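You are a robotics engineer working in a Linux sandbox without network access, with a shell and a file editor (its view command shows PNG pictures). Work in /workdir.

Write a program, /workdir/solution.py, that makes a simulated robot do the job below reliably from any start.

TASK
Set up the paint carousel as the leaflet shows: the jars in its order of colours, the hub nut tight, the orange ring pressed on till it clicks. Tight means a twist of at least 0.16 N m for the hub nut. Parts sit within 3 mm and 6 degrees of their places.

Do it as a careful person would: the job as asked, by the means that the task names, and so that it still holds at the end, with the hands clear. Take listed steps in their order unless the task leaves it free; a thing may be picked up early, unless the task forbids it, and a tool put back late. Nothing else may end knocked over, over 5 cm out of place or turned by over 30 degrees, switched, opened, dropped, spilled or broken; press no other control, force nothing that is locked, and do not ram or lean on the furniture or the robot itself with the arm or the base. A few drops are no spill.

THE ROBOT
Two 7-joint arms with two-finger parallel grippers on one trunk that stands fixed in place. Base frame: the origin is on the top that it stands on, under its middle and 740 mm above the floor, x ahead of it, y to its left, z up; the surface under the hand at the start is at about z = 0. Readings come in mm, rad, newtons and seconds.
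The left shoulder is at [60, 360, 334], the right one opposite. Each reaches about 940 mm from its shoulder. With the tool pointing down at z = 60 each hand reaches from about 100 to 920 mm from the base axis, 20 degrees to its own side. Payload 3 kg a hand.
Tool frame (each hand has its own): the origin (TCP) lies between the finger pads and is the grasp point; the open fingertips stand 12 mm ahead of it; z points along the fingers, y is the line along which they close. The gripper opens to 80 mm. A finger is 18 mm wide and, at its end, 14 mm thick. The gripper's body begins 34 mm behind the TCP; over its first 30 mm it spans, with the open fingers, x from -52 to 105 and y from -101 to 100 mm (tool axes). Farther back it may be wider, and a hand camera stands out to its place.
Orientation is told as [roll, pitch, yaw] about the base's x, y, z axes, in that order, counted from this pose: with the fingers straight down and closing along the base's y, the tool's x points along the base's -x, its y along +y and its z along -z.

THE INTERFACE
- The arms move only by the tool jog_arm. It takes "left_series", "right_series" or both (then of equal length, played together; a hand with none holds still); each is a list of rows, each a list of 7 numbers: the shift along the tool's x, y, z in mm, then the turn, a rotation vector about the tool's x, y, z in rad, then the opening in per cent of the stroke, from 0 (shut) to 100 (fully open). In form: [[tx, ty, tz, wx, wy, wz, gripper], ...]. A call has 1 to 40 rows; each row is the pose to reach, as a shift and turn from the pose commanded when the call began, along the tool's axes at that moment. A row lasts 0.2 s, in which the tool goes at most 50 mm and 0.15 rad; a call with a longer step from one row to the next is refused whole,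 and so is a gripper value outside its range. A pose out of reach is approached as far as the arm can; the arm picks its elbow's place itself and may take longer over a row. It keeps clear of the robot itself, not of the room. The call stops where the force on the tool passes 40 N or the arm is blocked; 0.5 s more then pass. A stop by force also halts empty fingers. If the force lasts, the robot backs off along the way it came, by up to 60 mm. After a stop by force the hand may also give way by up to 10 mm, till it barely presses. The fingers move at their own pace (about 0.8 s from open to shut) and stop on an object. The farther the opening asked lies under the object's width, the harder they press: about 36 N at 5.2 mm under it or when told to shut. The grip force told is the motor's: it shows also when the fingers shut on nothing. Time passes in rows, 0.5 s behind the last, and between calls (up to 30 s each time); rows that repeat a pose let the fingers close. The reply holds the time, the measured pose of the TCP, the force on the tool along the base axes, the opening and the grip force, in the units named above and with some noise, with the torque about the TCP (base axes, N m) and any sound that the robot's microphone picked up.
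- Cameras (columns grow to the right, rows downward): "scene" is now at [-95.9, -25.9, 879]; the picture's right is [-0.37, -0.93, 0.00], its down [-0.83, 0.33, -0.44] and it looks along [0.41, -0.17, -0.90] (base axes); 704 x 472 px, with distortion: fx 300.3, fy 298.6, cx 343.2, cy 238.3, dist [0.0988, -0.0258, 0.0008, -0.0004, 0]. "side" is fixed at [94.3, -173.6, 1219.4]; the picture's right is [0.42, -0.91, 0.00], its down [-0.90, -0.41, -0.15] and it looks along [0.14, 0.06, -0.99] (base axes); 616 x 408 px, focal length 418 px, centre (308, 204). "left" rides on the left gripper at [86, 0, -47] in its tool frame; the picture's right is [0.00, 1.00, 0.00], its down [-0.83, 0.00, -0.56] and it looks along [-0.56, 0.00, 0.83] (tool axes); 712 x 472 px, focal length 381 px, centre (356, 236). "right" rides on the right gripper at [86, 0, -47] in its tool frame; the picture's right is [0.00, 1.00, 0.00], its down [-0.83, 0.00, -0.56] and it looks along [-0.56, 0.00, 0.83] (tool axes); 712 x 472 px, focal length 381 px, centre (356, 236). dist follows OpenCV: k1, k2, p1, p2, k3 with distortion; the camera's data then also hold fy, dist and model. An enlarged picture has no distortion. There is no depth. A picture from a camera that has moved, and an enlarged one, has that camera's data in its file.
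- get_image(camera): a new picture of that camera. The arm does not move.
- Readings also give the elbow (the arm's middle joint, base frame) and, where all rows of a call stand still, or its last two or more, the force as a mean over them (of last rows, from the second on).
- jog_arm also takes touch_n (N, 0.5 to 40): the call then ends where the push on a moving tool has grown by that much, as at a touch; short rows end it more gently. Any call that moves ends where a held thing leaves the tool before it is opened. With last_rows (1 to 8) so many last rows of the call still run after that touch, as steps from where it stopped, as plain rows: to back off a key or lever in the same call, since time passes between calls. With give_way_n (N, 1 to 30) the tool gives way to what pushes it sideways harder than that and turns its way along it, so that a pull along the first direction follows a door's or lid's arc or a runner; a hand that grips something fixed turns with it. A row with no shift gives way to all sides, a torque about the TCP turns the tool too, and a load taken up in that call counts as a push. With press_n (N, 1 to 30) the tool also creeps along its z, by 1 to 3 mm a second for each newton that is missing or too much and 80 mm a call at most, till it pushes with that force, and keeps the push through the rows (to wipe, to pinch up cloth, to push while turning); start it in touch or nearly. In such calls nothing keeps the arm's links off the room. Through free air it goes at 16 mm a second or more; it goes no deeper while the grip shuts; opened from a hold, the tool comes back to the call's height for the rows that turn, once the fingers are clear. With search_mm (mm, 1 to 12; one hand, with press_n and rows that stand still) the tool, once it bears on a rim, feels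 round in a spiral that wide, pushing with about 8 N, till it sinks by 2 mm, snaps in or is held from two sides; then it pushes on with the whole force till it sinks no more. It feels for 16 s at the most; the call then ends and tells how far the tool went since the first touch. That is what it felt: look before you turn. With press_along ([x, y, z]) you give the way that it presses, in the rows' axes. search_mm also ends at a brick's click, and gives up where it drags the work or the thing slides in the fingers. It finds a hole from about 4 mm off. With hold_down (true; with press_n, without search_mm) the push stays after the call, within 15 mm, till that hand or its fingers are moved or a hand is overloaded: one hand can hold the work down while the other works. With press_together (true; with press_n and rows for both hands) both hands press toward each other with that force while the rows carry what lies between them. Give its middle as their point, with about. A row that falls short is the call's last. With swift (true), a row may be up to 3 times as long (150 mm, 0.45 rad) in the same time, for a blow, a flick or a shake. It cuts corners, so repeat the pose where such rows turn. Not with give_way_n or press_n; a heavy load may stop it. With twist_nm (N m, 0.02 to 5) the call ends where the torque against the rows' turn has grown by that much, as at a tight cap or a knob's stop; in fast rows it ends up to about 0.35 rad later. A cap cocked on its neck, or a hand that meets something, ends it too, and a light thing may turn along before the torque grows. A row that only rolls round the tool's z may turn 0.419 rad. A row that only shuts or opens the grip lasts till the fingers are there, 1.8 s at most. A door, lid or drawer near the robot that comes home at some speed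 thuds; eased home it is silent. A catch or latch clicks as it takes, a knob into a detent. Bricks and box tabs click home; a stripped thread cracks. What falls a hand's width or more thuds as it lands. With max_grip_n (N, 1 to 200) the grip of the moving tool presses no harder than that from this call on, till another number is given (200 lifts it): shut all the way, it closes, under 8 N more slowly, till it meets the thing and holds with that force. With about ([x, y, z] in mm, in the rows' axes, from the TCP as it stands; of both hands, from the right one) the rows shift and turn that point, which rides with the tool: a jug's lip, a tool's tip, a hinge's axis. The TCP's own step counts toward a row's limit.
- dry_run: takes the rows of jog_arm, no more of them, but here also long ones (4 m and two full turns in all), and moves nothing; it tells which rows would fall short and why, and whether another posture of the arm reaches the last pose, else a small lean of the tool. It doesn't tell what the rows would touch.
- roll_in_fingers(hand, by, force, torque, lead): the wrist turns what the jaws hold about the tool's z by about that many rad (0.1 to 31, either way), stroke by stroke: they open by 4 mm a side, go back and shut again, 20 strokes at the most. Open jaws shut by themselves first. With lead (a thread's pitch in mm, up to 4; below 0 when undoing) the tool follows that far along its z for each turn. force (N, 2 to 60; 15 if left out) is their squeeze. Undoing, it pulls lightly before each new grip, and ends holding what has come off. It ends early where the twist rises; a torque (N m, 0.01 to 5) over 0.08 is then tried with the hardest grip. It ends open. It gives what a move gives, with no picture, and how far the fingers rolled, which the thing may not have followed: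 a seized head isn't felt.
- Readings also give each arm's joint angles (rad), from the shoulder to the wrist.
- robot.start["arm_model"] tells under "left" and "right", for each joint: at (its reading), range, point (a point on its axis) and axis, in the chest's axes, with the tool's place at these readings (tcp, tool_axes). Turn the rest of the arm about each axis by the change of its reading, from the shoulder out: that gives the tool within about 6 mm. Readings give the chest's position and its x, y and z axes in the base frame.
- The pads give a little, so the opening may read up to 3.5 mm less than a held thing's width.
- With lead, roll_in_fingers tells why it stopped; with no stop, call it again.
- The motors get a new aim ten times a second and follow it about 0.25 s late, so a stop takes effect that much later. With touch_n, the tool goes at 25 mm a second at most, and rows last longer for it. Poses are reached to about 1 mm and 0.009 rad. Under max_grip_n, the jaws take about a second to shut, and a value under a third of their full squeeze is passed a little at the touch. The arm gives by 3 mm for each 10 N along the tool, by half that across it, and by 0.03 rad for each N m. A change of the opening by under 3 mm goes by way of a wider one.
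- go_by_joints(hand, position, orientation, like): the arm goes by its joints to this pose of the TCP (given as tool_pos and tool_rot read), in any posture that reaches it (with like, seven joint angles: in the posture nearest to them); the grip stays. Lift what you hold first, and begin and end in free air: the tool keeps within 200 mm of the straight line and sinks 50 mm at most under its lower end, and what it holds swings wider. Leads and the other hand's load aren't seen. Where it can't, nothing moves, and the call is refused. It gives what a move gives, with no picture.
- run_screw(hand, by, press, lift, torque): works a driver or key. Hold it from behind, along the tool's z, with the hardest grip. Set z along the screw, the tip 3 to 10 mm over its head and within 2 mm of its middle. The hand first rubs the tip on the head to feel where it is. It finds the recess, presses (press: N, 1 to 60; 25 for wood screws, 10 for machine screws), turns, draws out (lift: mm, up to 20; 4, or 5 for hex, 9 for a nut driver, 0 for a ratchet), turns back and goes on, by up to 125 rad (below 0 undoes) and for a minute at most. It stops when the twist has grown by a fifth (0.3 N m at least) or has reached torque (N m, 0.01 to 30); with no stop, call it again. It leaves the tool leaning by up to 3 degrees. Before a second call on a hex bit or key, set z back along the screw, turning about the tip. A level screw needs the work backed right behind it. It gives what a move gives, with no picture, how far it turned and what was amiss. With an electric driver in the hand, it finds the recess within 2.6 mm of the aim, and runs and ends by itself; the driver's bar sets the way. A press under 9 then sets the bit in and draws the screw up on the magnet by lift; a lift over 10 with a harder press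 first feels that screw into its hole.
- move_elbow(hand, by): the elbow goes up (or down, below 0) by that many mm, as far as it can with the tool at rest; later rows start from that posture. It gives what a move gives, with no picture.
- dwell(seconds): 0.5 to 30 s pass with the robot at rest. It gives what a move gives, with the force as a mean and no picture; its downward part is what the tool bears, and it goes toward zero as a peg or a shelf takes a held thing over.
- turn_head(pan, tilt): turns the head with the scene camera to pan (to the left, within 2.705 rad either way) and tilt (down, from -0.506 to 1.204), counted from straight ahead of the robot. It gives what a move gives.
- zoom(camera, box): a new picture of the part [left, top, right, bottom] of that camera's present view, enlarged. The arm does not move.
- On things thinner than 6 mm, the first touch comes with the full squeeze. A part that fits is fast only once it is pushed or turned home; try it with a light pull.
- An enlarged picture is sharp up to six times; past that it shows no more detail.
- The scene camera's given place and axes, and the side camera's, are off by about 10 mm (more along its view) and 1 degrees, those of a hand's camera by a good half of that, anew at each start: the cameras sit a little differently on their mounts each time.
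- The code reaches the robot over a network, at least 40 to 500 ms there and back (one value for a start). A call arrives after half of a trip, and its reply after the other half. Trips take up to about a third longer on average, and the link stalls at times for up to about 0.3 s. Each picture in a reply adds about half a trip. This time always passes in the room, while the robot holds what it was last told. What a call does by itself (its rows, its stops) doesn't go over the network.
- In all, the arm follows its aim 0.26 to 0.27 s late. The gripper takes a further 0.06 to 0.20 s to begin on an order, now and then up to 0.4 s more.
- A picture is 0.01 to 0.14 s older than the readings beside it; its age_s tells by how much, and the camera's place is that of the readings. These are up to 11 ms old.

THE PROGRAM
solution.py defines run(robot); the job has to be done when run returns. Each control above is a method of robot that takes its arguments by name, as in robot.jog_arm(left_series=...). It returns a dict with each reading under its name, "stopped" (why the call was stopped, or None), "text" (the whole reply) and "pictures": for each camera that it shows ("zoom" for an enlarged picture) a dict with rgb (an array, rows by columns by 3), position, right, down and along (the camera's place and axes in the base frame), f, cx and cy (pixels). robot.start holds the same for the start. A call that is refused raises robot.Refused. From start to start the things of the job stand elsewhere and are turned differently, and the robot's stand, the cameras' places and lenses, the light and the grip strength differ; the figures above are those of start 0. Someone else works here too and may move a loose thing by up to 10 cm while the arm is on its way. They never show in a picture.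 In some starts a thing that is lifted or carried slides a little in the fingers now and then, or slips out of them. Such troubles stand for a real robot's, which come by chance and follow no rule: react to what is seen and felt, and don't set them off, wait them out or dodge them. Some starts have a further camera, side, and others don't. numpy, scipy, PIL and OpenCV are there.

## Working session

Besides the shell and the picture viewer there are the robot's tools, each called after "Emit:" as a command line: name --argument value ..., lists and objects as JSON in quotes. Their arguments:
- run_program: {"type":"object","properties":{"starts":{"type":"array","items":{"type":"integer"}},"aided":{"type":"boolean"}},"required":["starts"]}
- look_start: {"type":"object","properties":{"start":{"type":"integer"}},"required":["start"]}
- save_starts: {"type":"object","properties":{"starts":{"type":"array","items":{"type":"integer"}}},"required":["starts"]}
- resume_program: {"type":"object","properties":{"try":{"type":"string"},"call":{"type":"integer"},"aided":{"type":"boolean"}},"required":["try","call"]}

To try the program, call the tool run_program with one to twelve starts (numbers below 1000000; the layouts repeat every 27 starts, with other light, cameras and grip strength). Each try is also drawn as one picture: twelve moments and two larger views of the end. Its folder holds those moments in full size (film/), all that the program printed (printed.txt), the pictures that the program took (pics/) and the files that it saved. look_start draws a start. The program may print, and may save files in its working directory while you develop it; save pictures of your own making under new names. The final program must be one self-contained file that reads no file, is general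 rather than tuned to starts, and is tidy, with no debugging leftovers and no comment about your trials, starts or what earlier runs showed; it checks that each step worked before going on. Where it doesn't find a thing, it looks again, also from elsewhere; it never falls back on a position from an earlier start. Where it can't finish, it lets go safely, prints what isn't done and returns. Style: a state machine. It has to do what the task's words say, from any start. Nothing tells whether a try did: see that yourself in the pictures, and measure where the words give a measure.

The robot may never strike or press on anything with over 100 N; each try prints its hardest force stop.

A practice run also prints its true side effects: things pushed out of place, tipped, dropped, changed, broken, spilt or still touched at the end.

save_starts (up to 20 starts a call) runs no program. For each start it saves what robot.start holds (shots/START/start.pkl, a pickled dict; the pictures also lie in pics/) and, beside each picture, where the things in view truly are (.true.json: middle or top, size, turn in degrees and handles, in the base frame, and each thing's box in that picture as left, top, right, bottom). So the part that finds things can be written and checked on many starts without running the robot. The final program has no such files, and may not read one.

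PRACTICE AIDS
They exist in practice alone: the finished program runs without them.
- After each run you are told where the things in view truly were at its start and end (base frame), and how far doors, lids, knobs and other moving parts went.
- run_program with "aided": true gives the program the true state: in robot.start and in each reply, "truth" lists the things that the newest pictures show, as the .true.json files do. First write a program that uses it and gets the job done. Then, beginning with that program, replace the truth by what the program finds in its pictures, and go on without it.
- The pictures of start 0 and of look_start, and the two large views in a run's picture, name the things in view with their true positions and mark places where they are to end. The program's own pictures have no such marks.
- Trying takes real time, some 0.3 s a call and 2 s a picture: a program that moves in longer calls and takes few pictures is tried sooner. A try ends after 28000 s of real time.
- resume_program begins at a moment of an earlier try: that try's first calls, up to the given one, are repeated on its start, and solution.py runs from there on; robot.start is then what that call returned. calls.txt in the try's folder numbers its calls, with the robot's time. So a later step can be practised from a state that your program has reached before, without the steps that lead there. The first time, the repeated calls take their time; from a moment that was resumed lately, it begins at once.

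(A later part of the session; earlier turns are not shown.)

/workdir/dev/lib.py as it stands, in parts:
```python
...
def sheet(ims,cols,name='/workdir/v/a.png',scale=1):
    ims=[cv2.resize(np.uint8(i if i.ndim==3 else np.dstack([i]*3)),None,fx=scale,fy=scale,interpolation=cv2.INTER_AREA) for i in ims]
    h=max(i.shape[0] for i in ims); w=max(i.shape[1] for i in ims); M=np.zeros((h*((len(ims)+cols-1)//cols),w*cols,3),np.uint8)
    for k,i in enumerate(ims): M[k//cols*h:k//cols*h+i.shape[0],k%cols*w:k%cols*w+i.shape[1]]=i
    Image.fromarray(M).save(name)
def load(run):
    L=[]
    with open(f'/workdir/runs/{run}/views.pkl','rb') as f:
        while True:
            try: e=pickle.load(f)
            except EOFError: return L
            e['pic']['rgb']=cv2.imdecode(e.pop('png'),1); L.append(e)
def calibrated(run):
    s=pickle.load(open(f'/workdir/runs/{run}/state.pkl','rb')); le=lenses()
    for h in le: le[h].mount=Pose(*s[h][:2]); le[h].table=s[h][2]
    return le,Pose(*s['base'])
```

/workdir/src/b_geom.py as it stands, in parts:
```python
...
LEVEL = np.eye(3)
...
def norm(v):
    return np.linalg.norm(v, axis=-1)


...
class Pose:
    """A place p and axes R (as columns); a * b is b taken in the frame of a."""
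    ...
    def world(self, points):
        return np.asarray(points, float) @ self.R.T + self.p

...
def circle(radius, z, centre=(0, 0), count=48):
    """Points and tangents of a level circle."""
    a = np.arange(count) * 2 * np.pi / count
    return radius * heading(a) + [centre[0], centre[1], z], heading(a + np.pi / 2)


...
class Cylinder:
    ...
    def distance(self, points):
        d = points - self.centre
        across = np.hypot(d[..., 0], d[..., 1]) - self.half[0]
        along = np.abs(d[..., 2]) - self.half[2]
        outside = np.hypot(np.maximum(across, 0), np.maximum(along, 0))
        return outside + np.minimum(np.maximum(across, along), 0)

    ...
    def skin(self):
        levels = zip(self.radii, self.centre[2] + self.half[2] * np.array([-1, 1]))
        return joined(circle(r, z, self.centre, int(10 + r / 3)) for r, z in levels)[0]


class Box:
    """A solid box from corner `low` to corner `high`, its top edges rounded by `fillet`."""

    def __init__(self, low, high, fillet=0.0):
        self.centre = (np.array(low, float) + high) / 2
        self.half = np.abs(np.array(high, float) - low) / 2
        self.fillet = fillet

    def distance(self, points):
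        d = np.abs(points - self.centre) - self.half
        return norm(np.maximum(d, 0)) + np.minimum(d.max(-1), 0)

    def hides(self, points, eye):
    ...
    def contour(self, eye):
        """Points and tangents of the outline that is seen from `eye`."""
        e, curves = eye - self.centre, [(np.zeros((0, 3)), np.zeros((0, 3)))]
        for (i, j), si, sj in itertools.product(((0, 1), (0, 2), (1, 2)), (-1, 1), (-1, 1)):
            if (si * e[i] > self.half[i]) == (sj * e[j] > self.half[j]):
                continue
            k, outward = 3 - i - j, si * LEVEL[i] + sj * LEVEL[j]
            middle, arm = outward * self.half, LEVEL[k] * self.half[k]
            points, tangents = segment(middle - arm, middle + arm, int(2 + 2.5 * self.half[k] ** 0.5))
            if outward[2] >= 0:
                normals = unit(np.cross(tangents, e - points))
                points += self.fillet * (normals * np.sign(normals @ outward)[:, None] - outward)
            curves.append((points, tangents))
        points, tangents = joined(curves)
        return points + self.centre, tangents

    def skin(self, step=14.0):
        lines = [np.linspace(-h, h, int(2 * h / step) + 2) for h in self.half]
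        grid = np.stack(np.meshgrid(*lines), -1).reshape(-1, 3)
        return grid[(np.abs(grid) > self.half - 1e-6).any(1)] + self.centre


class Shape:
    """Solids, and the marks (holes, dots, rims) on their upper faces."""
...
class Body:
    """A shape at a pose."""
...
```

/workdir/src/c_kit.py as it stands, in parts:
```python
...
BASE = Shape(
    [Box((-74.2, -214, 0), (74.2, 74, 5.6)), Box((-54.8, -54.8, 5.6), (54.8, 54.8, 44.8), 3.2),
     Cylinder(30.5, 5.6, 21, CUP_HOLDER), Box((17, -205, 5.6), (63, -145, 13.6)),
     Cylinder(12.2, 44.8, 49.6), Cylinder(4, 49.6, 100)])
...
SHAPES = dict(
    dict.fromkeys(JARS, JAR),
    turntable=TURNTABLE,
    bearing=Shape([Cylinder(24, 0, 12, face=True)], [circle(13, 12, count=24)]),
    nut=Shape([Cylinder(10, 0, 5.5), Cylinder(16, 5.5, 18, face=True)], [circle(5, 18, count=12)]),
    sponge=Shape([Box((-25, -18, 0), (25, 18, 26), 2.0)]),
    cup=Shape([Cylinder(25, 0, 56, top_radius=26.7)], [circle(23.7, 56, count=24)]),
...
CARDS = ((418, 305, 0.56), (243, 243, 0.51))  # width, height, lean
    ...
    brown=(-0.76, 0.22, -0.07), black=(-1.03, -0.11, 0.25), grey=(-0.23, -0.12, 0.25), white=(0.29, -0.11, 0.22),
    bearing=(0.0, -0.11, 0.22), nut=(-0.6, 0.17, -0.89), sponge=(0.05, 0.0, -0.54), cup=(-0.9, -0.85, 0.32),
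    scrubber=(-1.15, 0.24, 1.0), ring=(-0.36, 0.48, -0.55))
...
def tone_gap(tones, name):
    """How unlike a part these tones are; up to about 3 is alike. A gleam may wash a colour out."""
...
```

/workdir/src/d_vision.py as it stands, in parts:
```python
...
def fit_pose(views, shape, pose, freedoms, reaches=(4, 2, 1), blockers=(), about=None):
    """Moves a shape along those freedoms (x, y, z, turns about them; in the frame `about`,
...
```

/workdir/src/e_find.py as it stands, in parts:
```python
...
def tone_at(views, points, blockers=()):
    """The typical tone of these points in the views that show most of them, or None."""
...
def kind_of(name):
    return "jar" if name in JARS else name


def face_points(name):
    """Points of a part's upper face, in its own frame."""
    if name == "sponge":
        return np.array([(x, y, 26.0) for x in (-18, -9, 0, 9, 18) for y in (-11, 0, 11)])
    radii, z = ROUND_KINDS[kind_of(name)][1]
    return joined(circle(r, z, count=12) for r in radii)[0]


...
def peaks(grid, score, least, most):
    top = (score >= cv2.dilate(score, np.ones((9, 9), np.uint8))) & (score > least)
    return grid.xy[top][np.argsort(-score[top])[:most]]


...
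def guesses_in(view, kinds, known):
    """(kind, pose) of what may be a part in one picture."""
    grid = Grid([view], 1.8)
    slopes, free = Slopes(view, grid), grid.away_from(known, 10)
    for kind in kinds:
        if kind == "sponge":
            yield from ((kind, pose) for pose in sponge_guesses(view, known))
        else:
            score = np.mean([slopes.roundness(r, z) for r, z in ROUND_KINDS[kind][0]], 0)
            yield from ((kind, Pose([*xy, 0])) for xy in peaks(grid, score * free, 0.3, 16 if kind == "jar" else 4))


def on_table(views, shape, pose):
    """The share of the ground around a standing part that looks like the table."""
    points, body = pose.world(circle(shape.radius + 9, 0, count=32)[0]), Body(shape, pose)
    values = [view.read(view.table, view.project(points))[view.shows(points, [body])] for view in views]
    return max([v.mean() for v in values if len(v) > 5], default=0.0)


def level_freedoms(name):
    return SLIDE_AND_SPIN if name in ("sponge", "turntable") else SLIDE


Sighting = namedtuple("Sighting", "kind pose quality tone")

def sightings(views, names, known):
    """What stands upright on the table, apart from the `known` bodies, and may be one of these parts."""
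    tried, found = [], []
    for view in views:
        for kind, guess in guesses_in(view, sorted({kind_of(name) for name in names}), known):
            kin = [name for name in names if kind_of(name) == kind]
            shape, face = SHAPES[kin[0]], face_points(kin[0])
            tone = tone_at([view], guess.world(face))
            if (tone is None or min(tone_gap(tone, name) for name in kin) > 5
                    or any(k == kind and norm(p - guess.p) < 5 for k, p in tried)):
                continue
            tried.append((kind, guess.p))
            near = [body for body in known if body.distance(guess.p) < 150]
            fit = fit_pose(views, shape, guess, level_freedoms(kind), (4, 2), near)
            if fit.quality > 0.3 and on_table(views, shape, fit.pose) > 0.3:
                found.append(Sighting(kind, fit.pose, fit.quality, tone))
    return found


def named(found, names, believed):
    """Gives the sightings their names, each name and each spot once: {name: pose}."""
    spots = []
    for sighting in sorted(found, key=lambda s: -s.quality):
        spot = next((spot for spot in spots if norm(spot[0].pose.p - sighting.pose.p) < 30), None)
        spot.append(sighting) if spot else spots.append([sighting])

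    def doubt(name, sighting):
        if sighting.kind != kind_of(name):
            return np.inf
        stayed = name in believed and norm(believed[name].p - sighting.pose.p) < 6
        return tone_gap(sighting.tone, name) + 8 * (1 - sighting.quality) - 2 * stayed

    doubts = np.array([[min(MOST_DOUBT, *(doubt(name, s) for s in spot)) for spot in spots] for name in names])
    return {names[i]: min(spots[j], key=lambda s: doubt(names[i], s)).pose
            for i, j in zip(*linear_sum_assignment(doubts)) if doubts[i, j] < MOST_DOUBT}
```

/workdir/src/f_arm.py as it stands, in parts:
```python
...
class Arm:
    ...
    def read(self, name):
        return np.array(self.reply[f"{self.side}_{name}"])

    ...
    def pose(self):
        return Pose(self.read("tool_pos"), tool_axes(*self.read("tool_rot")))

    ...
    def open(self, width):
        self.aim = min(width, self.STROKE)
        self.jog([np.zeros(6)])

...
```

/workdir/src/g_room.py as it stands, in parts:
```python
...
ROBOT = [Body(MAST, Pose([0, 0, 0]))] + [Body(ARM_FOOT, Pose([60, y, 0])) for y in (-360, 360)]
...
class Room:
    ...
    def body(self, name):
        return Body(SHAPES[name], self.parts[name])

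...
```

View /workdir/v/a.png

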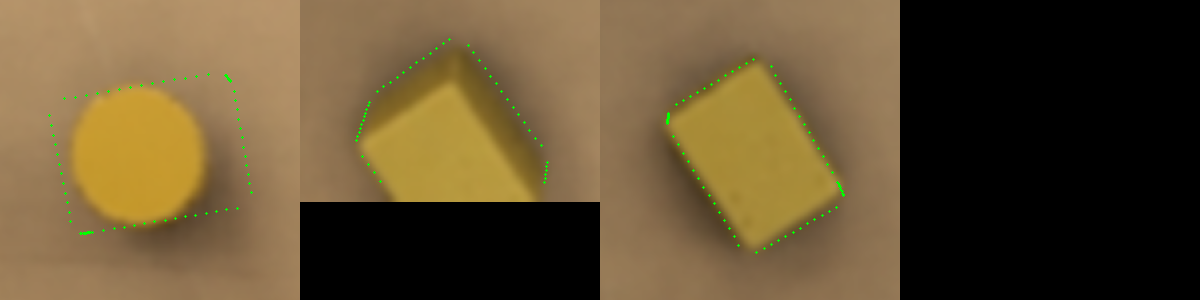

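```bash
cd /workdir; python3 - <<'E'
import re
p='src/b_geom.py'; s=open(p).read()
s=s.replace('''    """A solid box from corner `low` to corner `high`, its top edges rounded by `fillet`."""

    def __init__(self, low, high, fillet=0.0):''','''    """A solid box from corner `low` to corner `high`, its top edges rounded by `fillet`.
    With `face` all edges of its top show."""

    def __init__(self, low, high, fillet=0.0, face=False):''')
s=s.replace("        self.fillet = fillet\n","        self.fillet, self.face = fillet, face\n")
s=s.replace('''            if (si * e[i] > self.half[i]) == (sj * e[j] > self.half[j]):
                continue
''','''            seen = si * e[i] > self.half[i], sj * e[j] > self.half[j]
            outline = seen[0] != seen[1]
            if not (outline or self.face and j == 2 and all(seen)):
                continue
''')
s=s.replace('''            if outward[2] >= 0:
                normals''','''            if not outline:
                points -= 0.3 * self.fillet * outward
            elif outward[2] >= 0:
                normals''')
open(p,'w').write(s)
p='src/c_kit.py'; s=open(p).read()
s=s.replace("(25, 18, 26), 2.0)","(25, 18, 26), 2.0, face=True)")
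s=s.replace("sponge=(0.05, 0.0, -0.54)","sponge=(0.1, 0.0, -0.53)")
open(p,'w').write(s)
p='src/e_find.py'; s=open(p).read()
s=s.replace('peaks(grid, score * free, 0.3, 16 if kind == "jar" else 4))','peaks(grid, score * free, 0.3, 16))')
old=s[s.index("def sightings("):s.index("def named(")]
new='''def sightings(views, names, known):
    """What stands upright on the table, apart from the `known` bodies, and may be one of these parts."""
    found = []
    for view in views:
        for kind, guess in guesses_in(view, sorted({kind_of(name) for name in names}), known):
            kin = [name for name in names if kind_of(name) == kind]
            tone = tone_at([view], guess.world(face_points(kin[0])), known)
            if (tone is None or min(tone_gap(tone, name) for name in kin) > 5
                    or any(s.kind == kind and s.quality > 0.5 and norm(s.pose.p - guess.p) < 5 for s in found)):
                continue
            shape, near = SHAPES[kin[0]], [body for body in known if body.distance(guess.p) < 150]
            fit = fit_pose(views, shape, guess, level_freedoms(kind), (4, 3, 2), near)
            if fit.quality > 0.3 and on_table(views, shape, fit.pose) > 0.3:
                found.append(Sighting(kind, fit.pose, fit.quality, tone))
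    return found


'''
s=s.replace(old,new)
open(p,'w').write(s)
E
(python3 /tmp/t5.py 27 28 29 30 31 32 > /tmp/o1 2>&1 &  python3 /tmp/t5.py 33 34 35 36 37 38 > /tmp/o2 2>&1; wait); cat /tmp/o1 /tmp/o2
```

```text
27 tt 0.6 0.1 cards [([572.0, -262.0], -0.0), ([583.0, 134.0], 0.01)] t 5.1 20.0 21 missing [] bad [('white', np.float64(2.7))]
     nut [-0.71  0.2  -0.95] 0.61 ring [-0.4   0.51 -0.63] 0.64 sponge [-0.02 -0.   -0.56] 0.51 | worst [('teal', 0.47, 0.4), ('purple', 0.58, 1.2), ('black', 0.59, 1.6), ('sponge', 0.51, 0.6)]
28 tt 0.1 -0.3 cards [([614.0, -272.0], -0.01), ([632.0, 120.0], -0.0)] t 5.2 18.3 29 missing [] bad []
     nut [-0.59  0.2  -0.92] 0.64 ring [-0.37  0.5  -0.62] 0.77 sponge [ 0.1  -0.   -0.56] 0.66 | worst []
29 tt 0.6 -0.2 cards [([611.0, -72.0], 0.04), ([623.0, 354.0], -0.22)] t 4.8 14.8 28 missing [] bad []
     nut [-0.43  0.15 -0.84] 0.85 ring [-0.4   0.51 -0.69] 0.82 sponge [ 0.15 -0.01 -0.53] 0.62 | worst [('red', 0.66, 2.4)]
30 tt 0.8 -0.3 cards [([584.0, -196.0], -0.0), ([632.0, 218.0], 0.02)] t 4.1 14.7 25 missing [] bad []
     nut [-0.83  0.18 -0.93] 0.64 ring [-0.35  0.49 -0.59] 0.83 sponge [ 0.19 -0.01 -0.51] 0.52 | worst []
31 tt 0.4 -0.4 cards [([568.0, -89.0], -0.03), ([645.0, 423.0], -0.11)] t 4.4 11.6 29 missing [] bad []
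     nut [-0.1   0.1  -0.79] 0.66 ring [-0.42  0.47 -0.44] 0.77 sponge [ 0.11 -0.01 -0.54] 0.51 | worst [('blue', 0.64, 2.1)]
32 tt 1.2 -0.4 cards [([596.0, -224.0], -0.11), ([646.0, 186.0], -0.03)] t 3.8 13.9 29 missing [] bad []
     nut [-0.85  0.17 -0.93] 0.71 ring [-0.24  0.42 -0.27] 0.79 sponge [ 0.12 -0.   -0.54] 0.61 | worst []
33 tt 0.8 -0.1 cards [([544.0, -288.0], -0.02), ([648.0, 149.0], -0.01)] t 5.4 21.8 31 missing [] bad []
     nut [-0.84  0.17 -0.92] 0.68 ring [-0.38  0.51 -0.7 ] 0.69 sponge [ 0.14 -0.01 -0.52] 0.70 | worst []
34 tt 0.8 0.4 cards [([594.0, -193.0], 0.06), ([641.0, 180.0], 0.07)] t 5.5 17.1 34 missing [] bad [('black', np.float64(2.3))]
     nut [-0.7   0.17 -0.93] 0.66 ring [-0.22  0.4  -0.25] 0.72 sponge [ 0.19 -0.01 -0.52] 0.68 | worst []
35 tt 0.7 0.2 cards [([552.0, -241.0], 0.0), ([587.0, 120.0], -0.08)] t 5.1 16.9 28 missing [] bad []
     nut [-0.74  0.17 -0.87] 0.65 ring [-0.2   0.4  -0.31] 0.74 sponge [ 0.03 -0.   -0.53] 0.56 | worst []
36 tt 0.5 -0.5 cards [([581.0, -272.0], 0.16), ([634.0, 245.0], -0.15)] t 4.4 13.8 32 missing [] bad [('pink', np.float64(2.4))]
     nut [-0.51  0.15 -0.82] 0.77 ring [-0.38  0.51 -0.77] 0.67 sponge [ 0.1  -0.01 -0.53] 0.49 | worst [('red', 0.71, 2.2), ('teal', 0.54, 1.0), ('brown', 0.6, 1.8), ('scrubber', 0.59, 1.7)]
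37 tt 0.7 0.4 cards [([538.0, -288.0], 0.0), ([587.0, 178.0], 0.11)] t 3.9 14.7 28 missing [] bad []
     nut [-0.67  0.19 -0.9 ] 0.74 ring [-0.37  0.5  -0.64] 0.58 sponge [ 0.16 -0.01 -0.53] 0.54 | worst [('red', 0.59, 1.3), ('yellow', 0.58, 1.6), ('black', 0.64, 1.8), ('cup', 0.49, 0.9)]
38 tt 0.1 0.2 cards [([584.0, 28.0], -0.14), ([649.0, 529.0], -0.06)] t 4.4 10.5 24 missing ['teal'] bad []
     nut [-0.73  0.19 -0.95] 0.62 ring [-0.4   0.49 -0.56] 0.78 sponge [ 0.12 -0.01 -0.52] 0.68 | worst []
```

```bash
cd /workdir; cat > /tmp/t7.py <<'E'
exec(open('/workdir/dev/lib.py').read())
D,TR=pickle.load(open('/tmp/tones.pkl','rb'))
ims=[]
for s in range(27,39):
    run=f'026_start{s}'; le,base=calibrated(run); P=pickle.load(open(f'runs/{run}/parts.pkl','rb'))
    if s==38: P['teal']=(TR[s]['teal'][0],LEVEL)
    im=np.full((300,520,3),255,np.uint8); f=lambda p:(int(260-p[1]/3),int(270-p[0]/3))
    def hull(b,c):
        for so in b.shape.bulk:
            cv2.polylines(im,[cv2.convexHull(np.int32([f(p) for p in b.pose.world(so.skin())]))],True,c)
    for b in ROBOT+[Body(BASE,base)]: hull(b,(0,0,0))
    cv2.circle(im,f(base.p),38,(200,200,200))
    for y in(-360,360): cv2.circle(im,f([60,y]),int(270/3),(255,200,200))
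    for n,v in P.items():
        if n=='cards':
            for c,(w,h,l) in zip(v,CARDS): hull(Body(Shape([Box((0,-w/2,0),(2,w/2,h))]),Pose(*c)),(0,128,0))
        else: hull(Body(SHAPES[n],Pose(*v)),(0,0,255)); cv2.putText(im,n[:3],f(v[0]),0,.33,(200,0,0))
    cv2.putText(im,str(s),(5,20),0,.6,(0,0,0)); cv2.rectangle(im,(0,0),(519,299),(0,0,0)); ims.append(im)
sheet(ims,3)
E
python3 /tmp/t7.py
```

```text
(no output)
```

View /workdir/v/a.png

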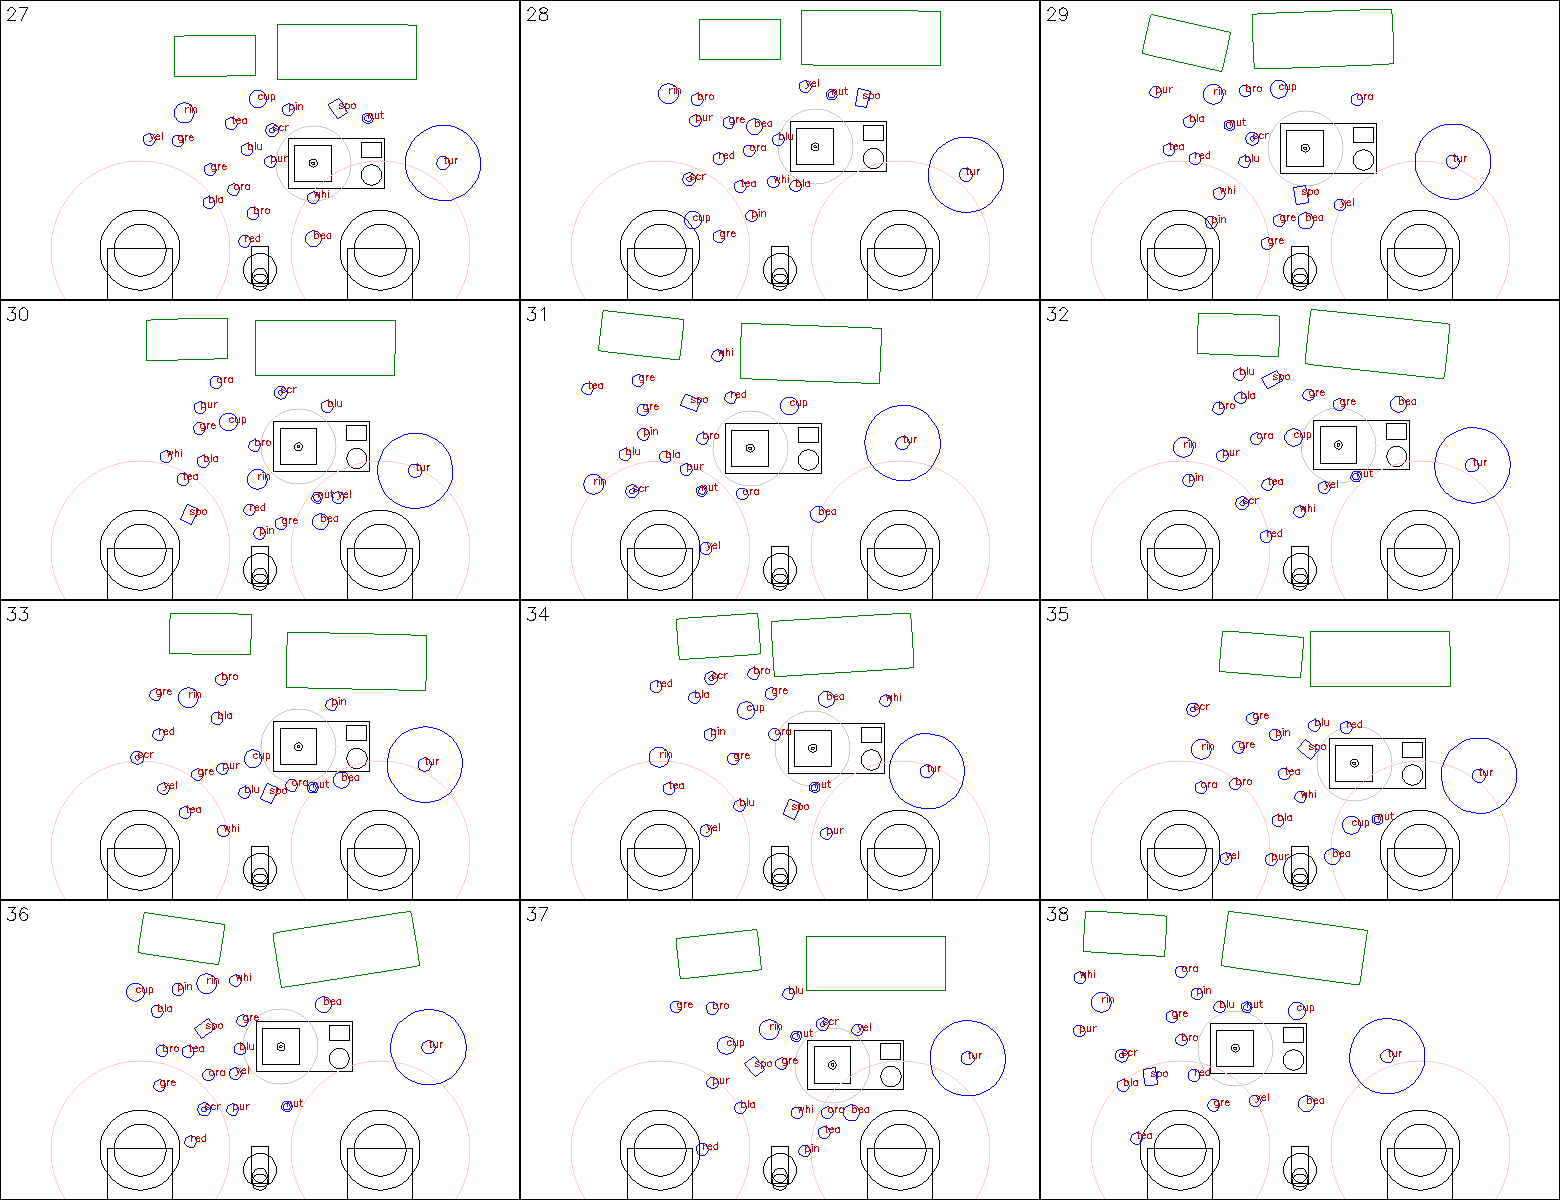

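```bash
cd /workdir; cat dev/man0.py dev/e4.py dev/e5.py dev/e6.py dev/e8.py dev/e9.py | cut -c1-260
```

```text
def snap(b,h,tag,box=None):
    r=b.call('get_image',camera=h) if box is None else b.call('zoom',camera=h,box=box)
    b.log.append(dict(hand=h,tag=tag,pic=list(r['pictures'].values())[0],truth=r.get('truth'),read={k:v for k,v in b.last.items() if k not in('pictures','text')}))
    pickle.dump(b.log,open('log.pkl','wb')); return r
def extra(r):
    known=('clock','left_tool','right_tool','left_contact','right_contact','left_moment','right_moment','left_open','right_open','left_grip','right_grip','left_joint','right_joint','left_elbow','right_elbow','chest','head','left joints','right joints')
    t=[l for l in r['text'].split('\n') if not l.startswith(known)]
    if t: print('   EXTRA',t)
def tr(r,*names):
    for t in r.get('truth') or []:
        if any(n in t['name'] for n in names): print('   TRUTH',t['name'],t['centre'],t['yaw'],t['tilt'],t['foot_top_z'])
def to(b,h,p,rpy,**k):
    for i in range(2):
        r=b.go(h,p,rpy,hold=2,**k); extra(r)
        if r['stopped'] or np.linalg.norm(np.array(r[h+'_tool_pos'])-p)<0.4 or len(k): break
    return r
def grip(b,h,g,**k):
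    b.grip[h]=g; r=b.call('jog_arm',**{h+'_series':[[0,0,0,0,0,0,g]]*2},**k); print('   grip',r[h+'_opening'],r[h+'_grip_force'],r[h+'_contact_force'],r[h+'_tool_pos']); extra(r); return r
def down(b,h,dz,step,**k):
    n=int(np.ceil(abs(dz)/step)); r=b.call('jog_arm',**{h+'_series':[[0,0,dz*(i+1)/n,0,0,0,b.grip[h]] for i in range(n)]},**k)
    print('   down',r[h+'_tool_pos'],r[h+'_tool_rot'],'F',r[h+'_contact_force'],'M',r[h+'_moment'],r[h+'_opening'],'t',r['clock']); extra(r); return r
def jog(b,h,rows,**k):
    r=b.call('jog_arm',**{h+'_series':[[float(x) for x in row]+[b.grip[h]] for row in rows]},**k)
    print('   jog',r[h+'_tool_pos'],r[h+'_tool_rot'],'F',r[h+'_contact_force'],'M',r[h+'_moment'],r[h+'_opening'],'t',r['clock']); extra(r); return r
def roll(b,h,**k):
    r=b.call('roll_in_fingers',hand=h,**k)
    print('   roll',r[h+'_tool_pos'],r[h+'_tool_rot'],'F',r[h+'_contact_force'],'M',r[h+'_moment'],r[h+'_opening'],'t',r['clock']); extra(r); return r
def run(robot):
    b=Bot(robot)
    jgo(b,'left',[250,700,350],[0,0,1.0])
    th={}
    def upd(r):
        for t in r.get('truth') or []: th[t['name']]=t
    upd(robot.start)
    jview(b,'right',[480,-300,10],260,0,0.2,120,'nutsponge')
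    upd(b.log[-1])
    print(th.keys())
    for name,views in [('hub nut',[(0,.5,200),(0.7,-.5,220)]),('blotting block',[(0,.5,220),(-0.3,-0.4,230)])]:
        for yaw,pitch,d in views:
            P=th[name]['centre'] if name in th else [470,-350,6]
            jview(b,'right',P,d,yaw,pitch,75,name)
    for yaw,pitch,d in [(2.3,0.4,230),(2.3,-0.2,250),(1.9,0.1,200)]:
        jview(b,'right',[94,-160,6],d,yaw,pitch,75,'bearing')
    for yaw,pitch,d in [(0,0.5,300),(0.5,0.1,150),(-0.5,0.3,450),(-2.0,0.0,200)]:
        jview(b,'right',[321,-549,10],d,yaw,pitch,None,'table')
    jgo(b,'right',[250,-700,350],[0,0,-1.0])
    jview(b,'left',[450,200,10],260,0,0.2,120,'ringfind'); upd(b.log[-1]); print(th.keys())
    ring=[t for k,t in th.items() if 'ring' in k and 'bear' not in k][0]; print(ring)
    for name,P,views in [('ring',ring['centre'],[(0,.5,220),(-0.5,-.5,240)]),('cup',[512,5,28],[(0,.5,230),(-0.5,-0.4,240)]),('scrub',[419,-37,24],[(0,.5,230),(0,-0.4,240)]),('jar',[392,331,21],[(0,.5,200),(0.5,-0.5,240),(-2,0,200)])]:
        for yaw,pitch,d in views:
            jview(b,'left',P,d,yaw,pitch,90,name)
    for yaw,pitch,d in [(0,0.5,450),(-1.5,0.0,180),(-2.5,0.3,220),(-0.5,0.0,220)]:
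        jview(b,'left',[320,-160,40],d,yaw,pitch,None,'base')
    for k,t in th.items():
        if 'jar' not in k: print({a:b for a,b in t.items() if a!='box'})
def run(robot):
    b=Bot(robot)
    jgo(b,'right',[250,-700,350],[0,0,-1.0])
    for name,P,views in [('ring',[470,225,6],[(0,.5,220),(-0.5,-.5,240),(-1.5,0,200)]),('cup',[512,5,28],[(0,.5,230),(-0.5,-0.4,240),(0,0,220)]),('scrub',[419,-37,24],[(0,.5,230),(0,-0.4,240)]),('jar',[392,331,21],[(0,.5,200),(0.5,-0.5,240),(-2,0,200)])]:
        for yaw,pitch,d in views:
            jview(b,'left',P,d,yaw,pitch,90,name)
    for yaw,pitch,d in [(0,0.5,450),(-1.5,0.0,200),(-2.5,0.3,220),(-0.5,0.0,220)]:
        jview(b,'left',[320,-160,40],d,yaw,pitch,None,'base')
def run(robot):
    b=Bot(robot)
    jgo(b,'right',[250,-700,350],[0,0,-1.0])
    h='left'
    for yaw in (-2.6,-3.0,-2.0,-1.5):
        r=jgo(b,h,[94,-160.3,130],[0,0,yaw],q3s=(-.4,-.8,0,.4,.8))
        if r:
            d=robot.dry_run(left_series=[[0,0,115,0,0,0,80]]); print(d['text'])
            if 'short' not in d['text']: break
    b.grip[h]=85
    to(b,h,[94,-160.3,40],[0,0,yaw]); snap(b,h,'bearing pre')
    down(b,h,24,6)
    grip(b,h,0,max_grip_n=20)
    down(b,h,-120,30); tr(snap(b,h,'bearing held'),'bear')
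    to(b,h,[320,-160,140],[0,0,-1.5]); tr(snap(b,h,'bearing over'),'bear')
    down(b,h,60,5,touch_n=4)
    down(b,h,22,1,touch_n=3); tr(snap(b,h,'bearing low'),'bear')
    grip(b,h,85)
    down(b,h,-100,30); tr(snap(b,h,'bearing done'),'bear')
    jgo(b,'left',[250,700,350],[0,0,1.0])
    h='right'
    a=0.382
    yaw=a-np.pi/2
    jgo(b,h,[320.9,-549.2,120],[0,0,yaw])
    to(b,h,[320.9,-549.2,50],[0,0,yaw],grip=75);
    to(b,h,[320.9,-549.2,22],[0,0,yaw]);
    grip(b,h,0)
    down(b,h,-130,20); r=b.call('dwell',seconds=1); extra(r); print(r[h+'_moment']); tr(snap(b,h,'table held'),'turn')
    to(b,h,[320,-160,150],[0,0,np.pi/2]); to(b,h,[320,-160,130],[0,0,np.pi/2]); tr(snap(b,h,'table over'),'turn')
    down(b,h,30,2,touch_n=4)
    down(b,h,26,1,touch_n=4); tr(snap(b,h,'table low'),'turn')
    grip(b,h,75)
    down(b,h,-100,30); tr(snap(b,h,'table done'),'turn','bear')
    jgo(b,h,[455,-323.9,130],[0,0,0])
    to(b,h,[455,-323.9,40],[0,0,0],grip=65); to(b,h,[455,-323.9,16],[0,0,0])
    grip(b,h,0,max_grip_n=20)
    down(b,h,-125,30); snap(b,h,'nut held')
    to(b,h,[320,-160,140],[0,0,0]);to(b,h,[320,-160,125],[0,0,0]); snap(b,h,'nut over')
    down(b,h,20,0.5,touch_n=3); snap(b,h,'nut touch')
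def run(robot):
    b=Bot(robot)
    rows={}
    for h,sg in (('left',1),('right',-1)):
        p,R=b.pose(h); rows[h]=b.rows(h,[min(p[0],520),p[1],410],R,100)
    n=max(len(r) for r in rows.values())
    b.call('jog_arm',**{h+'_series':r+[r[-1]]*(n-len(r)) for h,r in rows.items()})
    park=lambda h,sg: jgo(b,h,[300,sg*780,410],[0,0,sg*1.05])
    park('right',-1)
    for h,sg in (('left',1),('right',-1)):
        for cam,pitch,yaw in ((([400,380,480],0.35,0),([200,170,480],0.6,0)) if sg>0 else (([200,-170,480],0.6,0),([400,-250,480],0.35,0))):
            R=rot_of([0,pitch,yaw]); p=np.array(cam)-R@[86,0,-47]
            if jgo(b,h,p,[0,pitch,yaw]): b.call('dwell',seconds=0.5); snap(b,h,'survey')
        park(h,sg)
    b.call('turn_head',pan=0,tilt=1.1)
    r=b.call('zoom',camera='scene',box=[100,50,604,388]); b.log.append(dict(hand='scene',tag='scene',pic=r['pictures']['zoom'],truth=r.get('truth'))); pickle.dump(b.log,open('log.pkl','wb'))
    if robot.start['left_tool_pos'][0]==562.0:
        for yaw in (0,1.57,-1.57):
            jgo(b,'right',[430,-130,250],[0,0,yaw]); jview(b,'left',[430,-130,300],420,-1.57,-0.97,260,'hand')
        grip(b,'right',30); b.call('dwell',seconds=0.5); r=b.zoom_at('left',[430,-130,265],90); b.log.append(dict(hand='left',tag='hand',pic=r['pictures']['zoom'],read={k:v for k,v in b.last.items() if k not in('pictures','text')})); pickle.dump(b.log,open('lo
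def run(robot):
    b=Bot(robot); h='left'; b.grip[h]=100
    xy=(285.3,-334.9); yaw=-1.25
    to(b,h,[*xy,65],[0,0,yaw]); grip(b,h,0,max_grip_n=30)
    r=down(b,h,-12,2); tr(snap(b,h,'pull'),'cup'); print({k:v for k,v in r.items() if not k.startswith(('left','right','truth','text'))})
    r=down(b,h,16,1); print(r['text'][-400:]); tr(snap(b,h,'back'),'cup')
    grip(b,h,100); down(b,h,-40,20)
```

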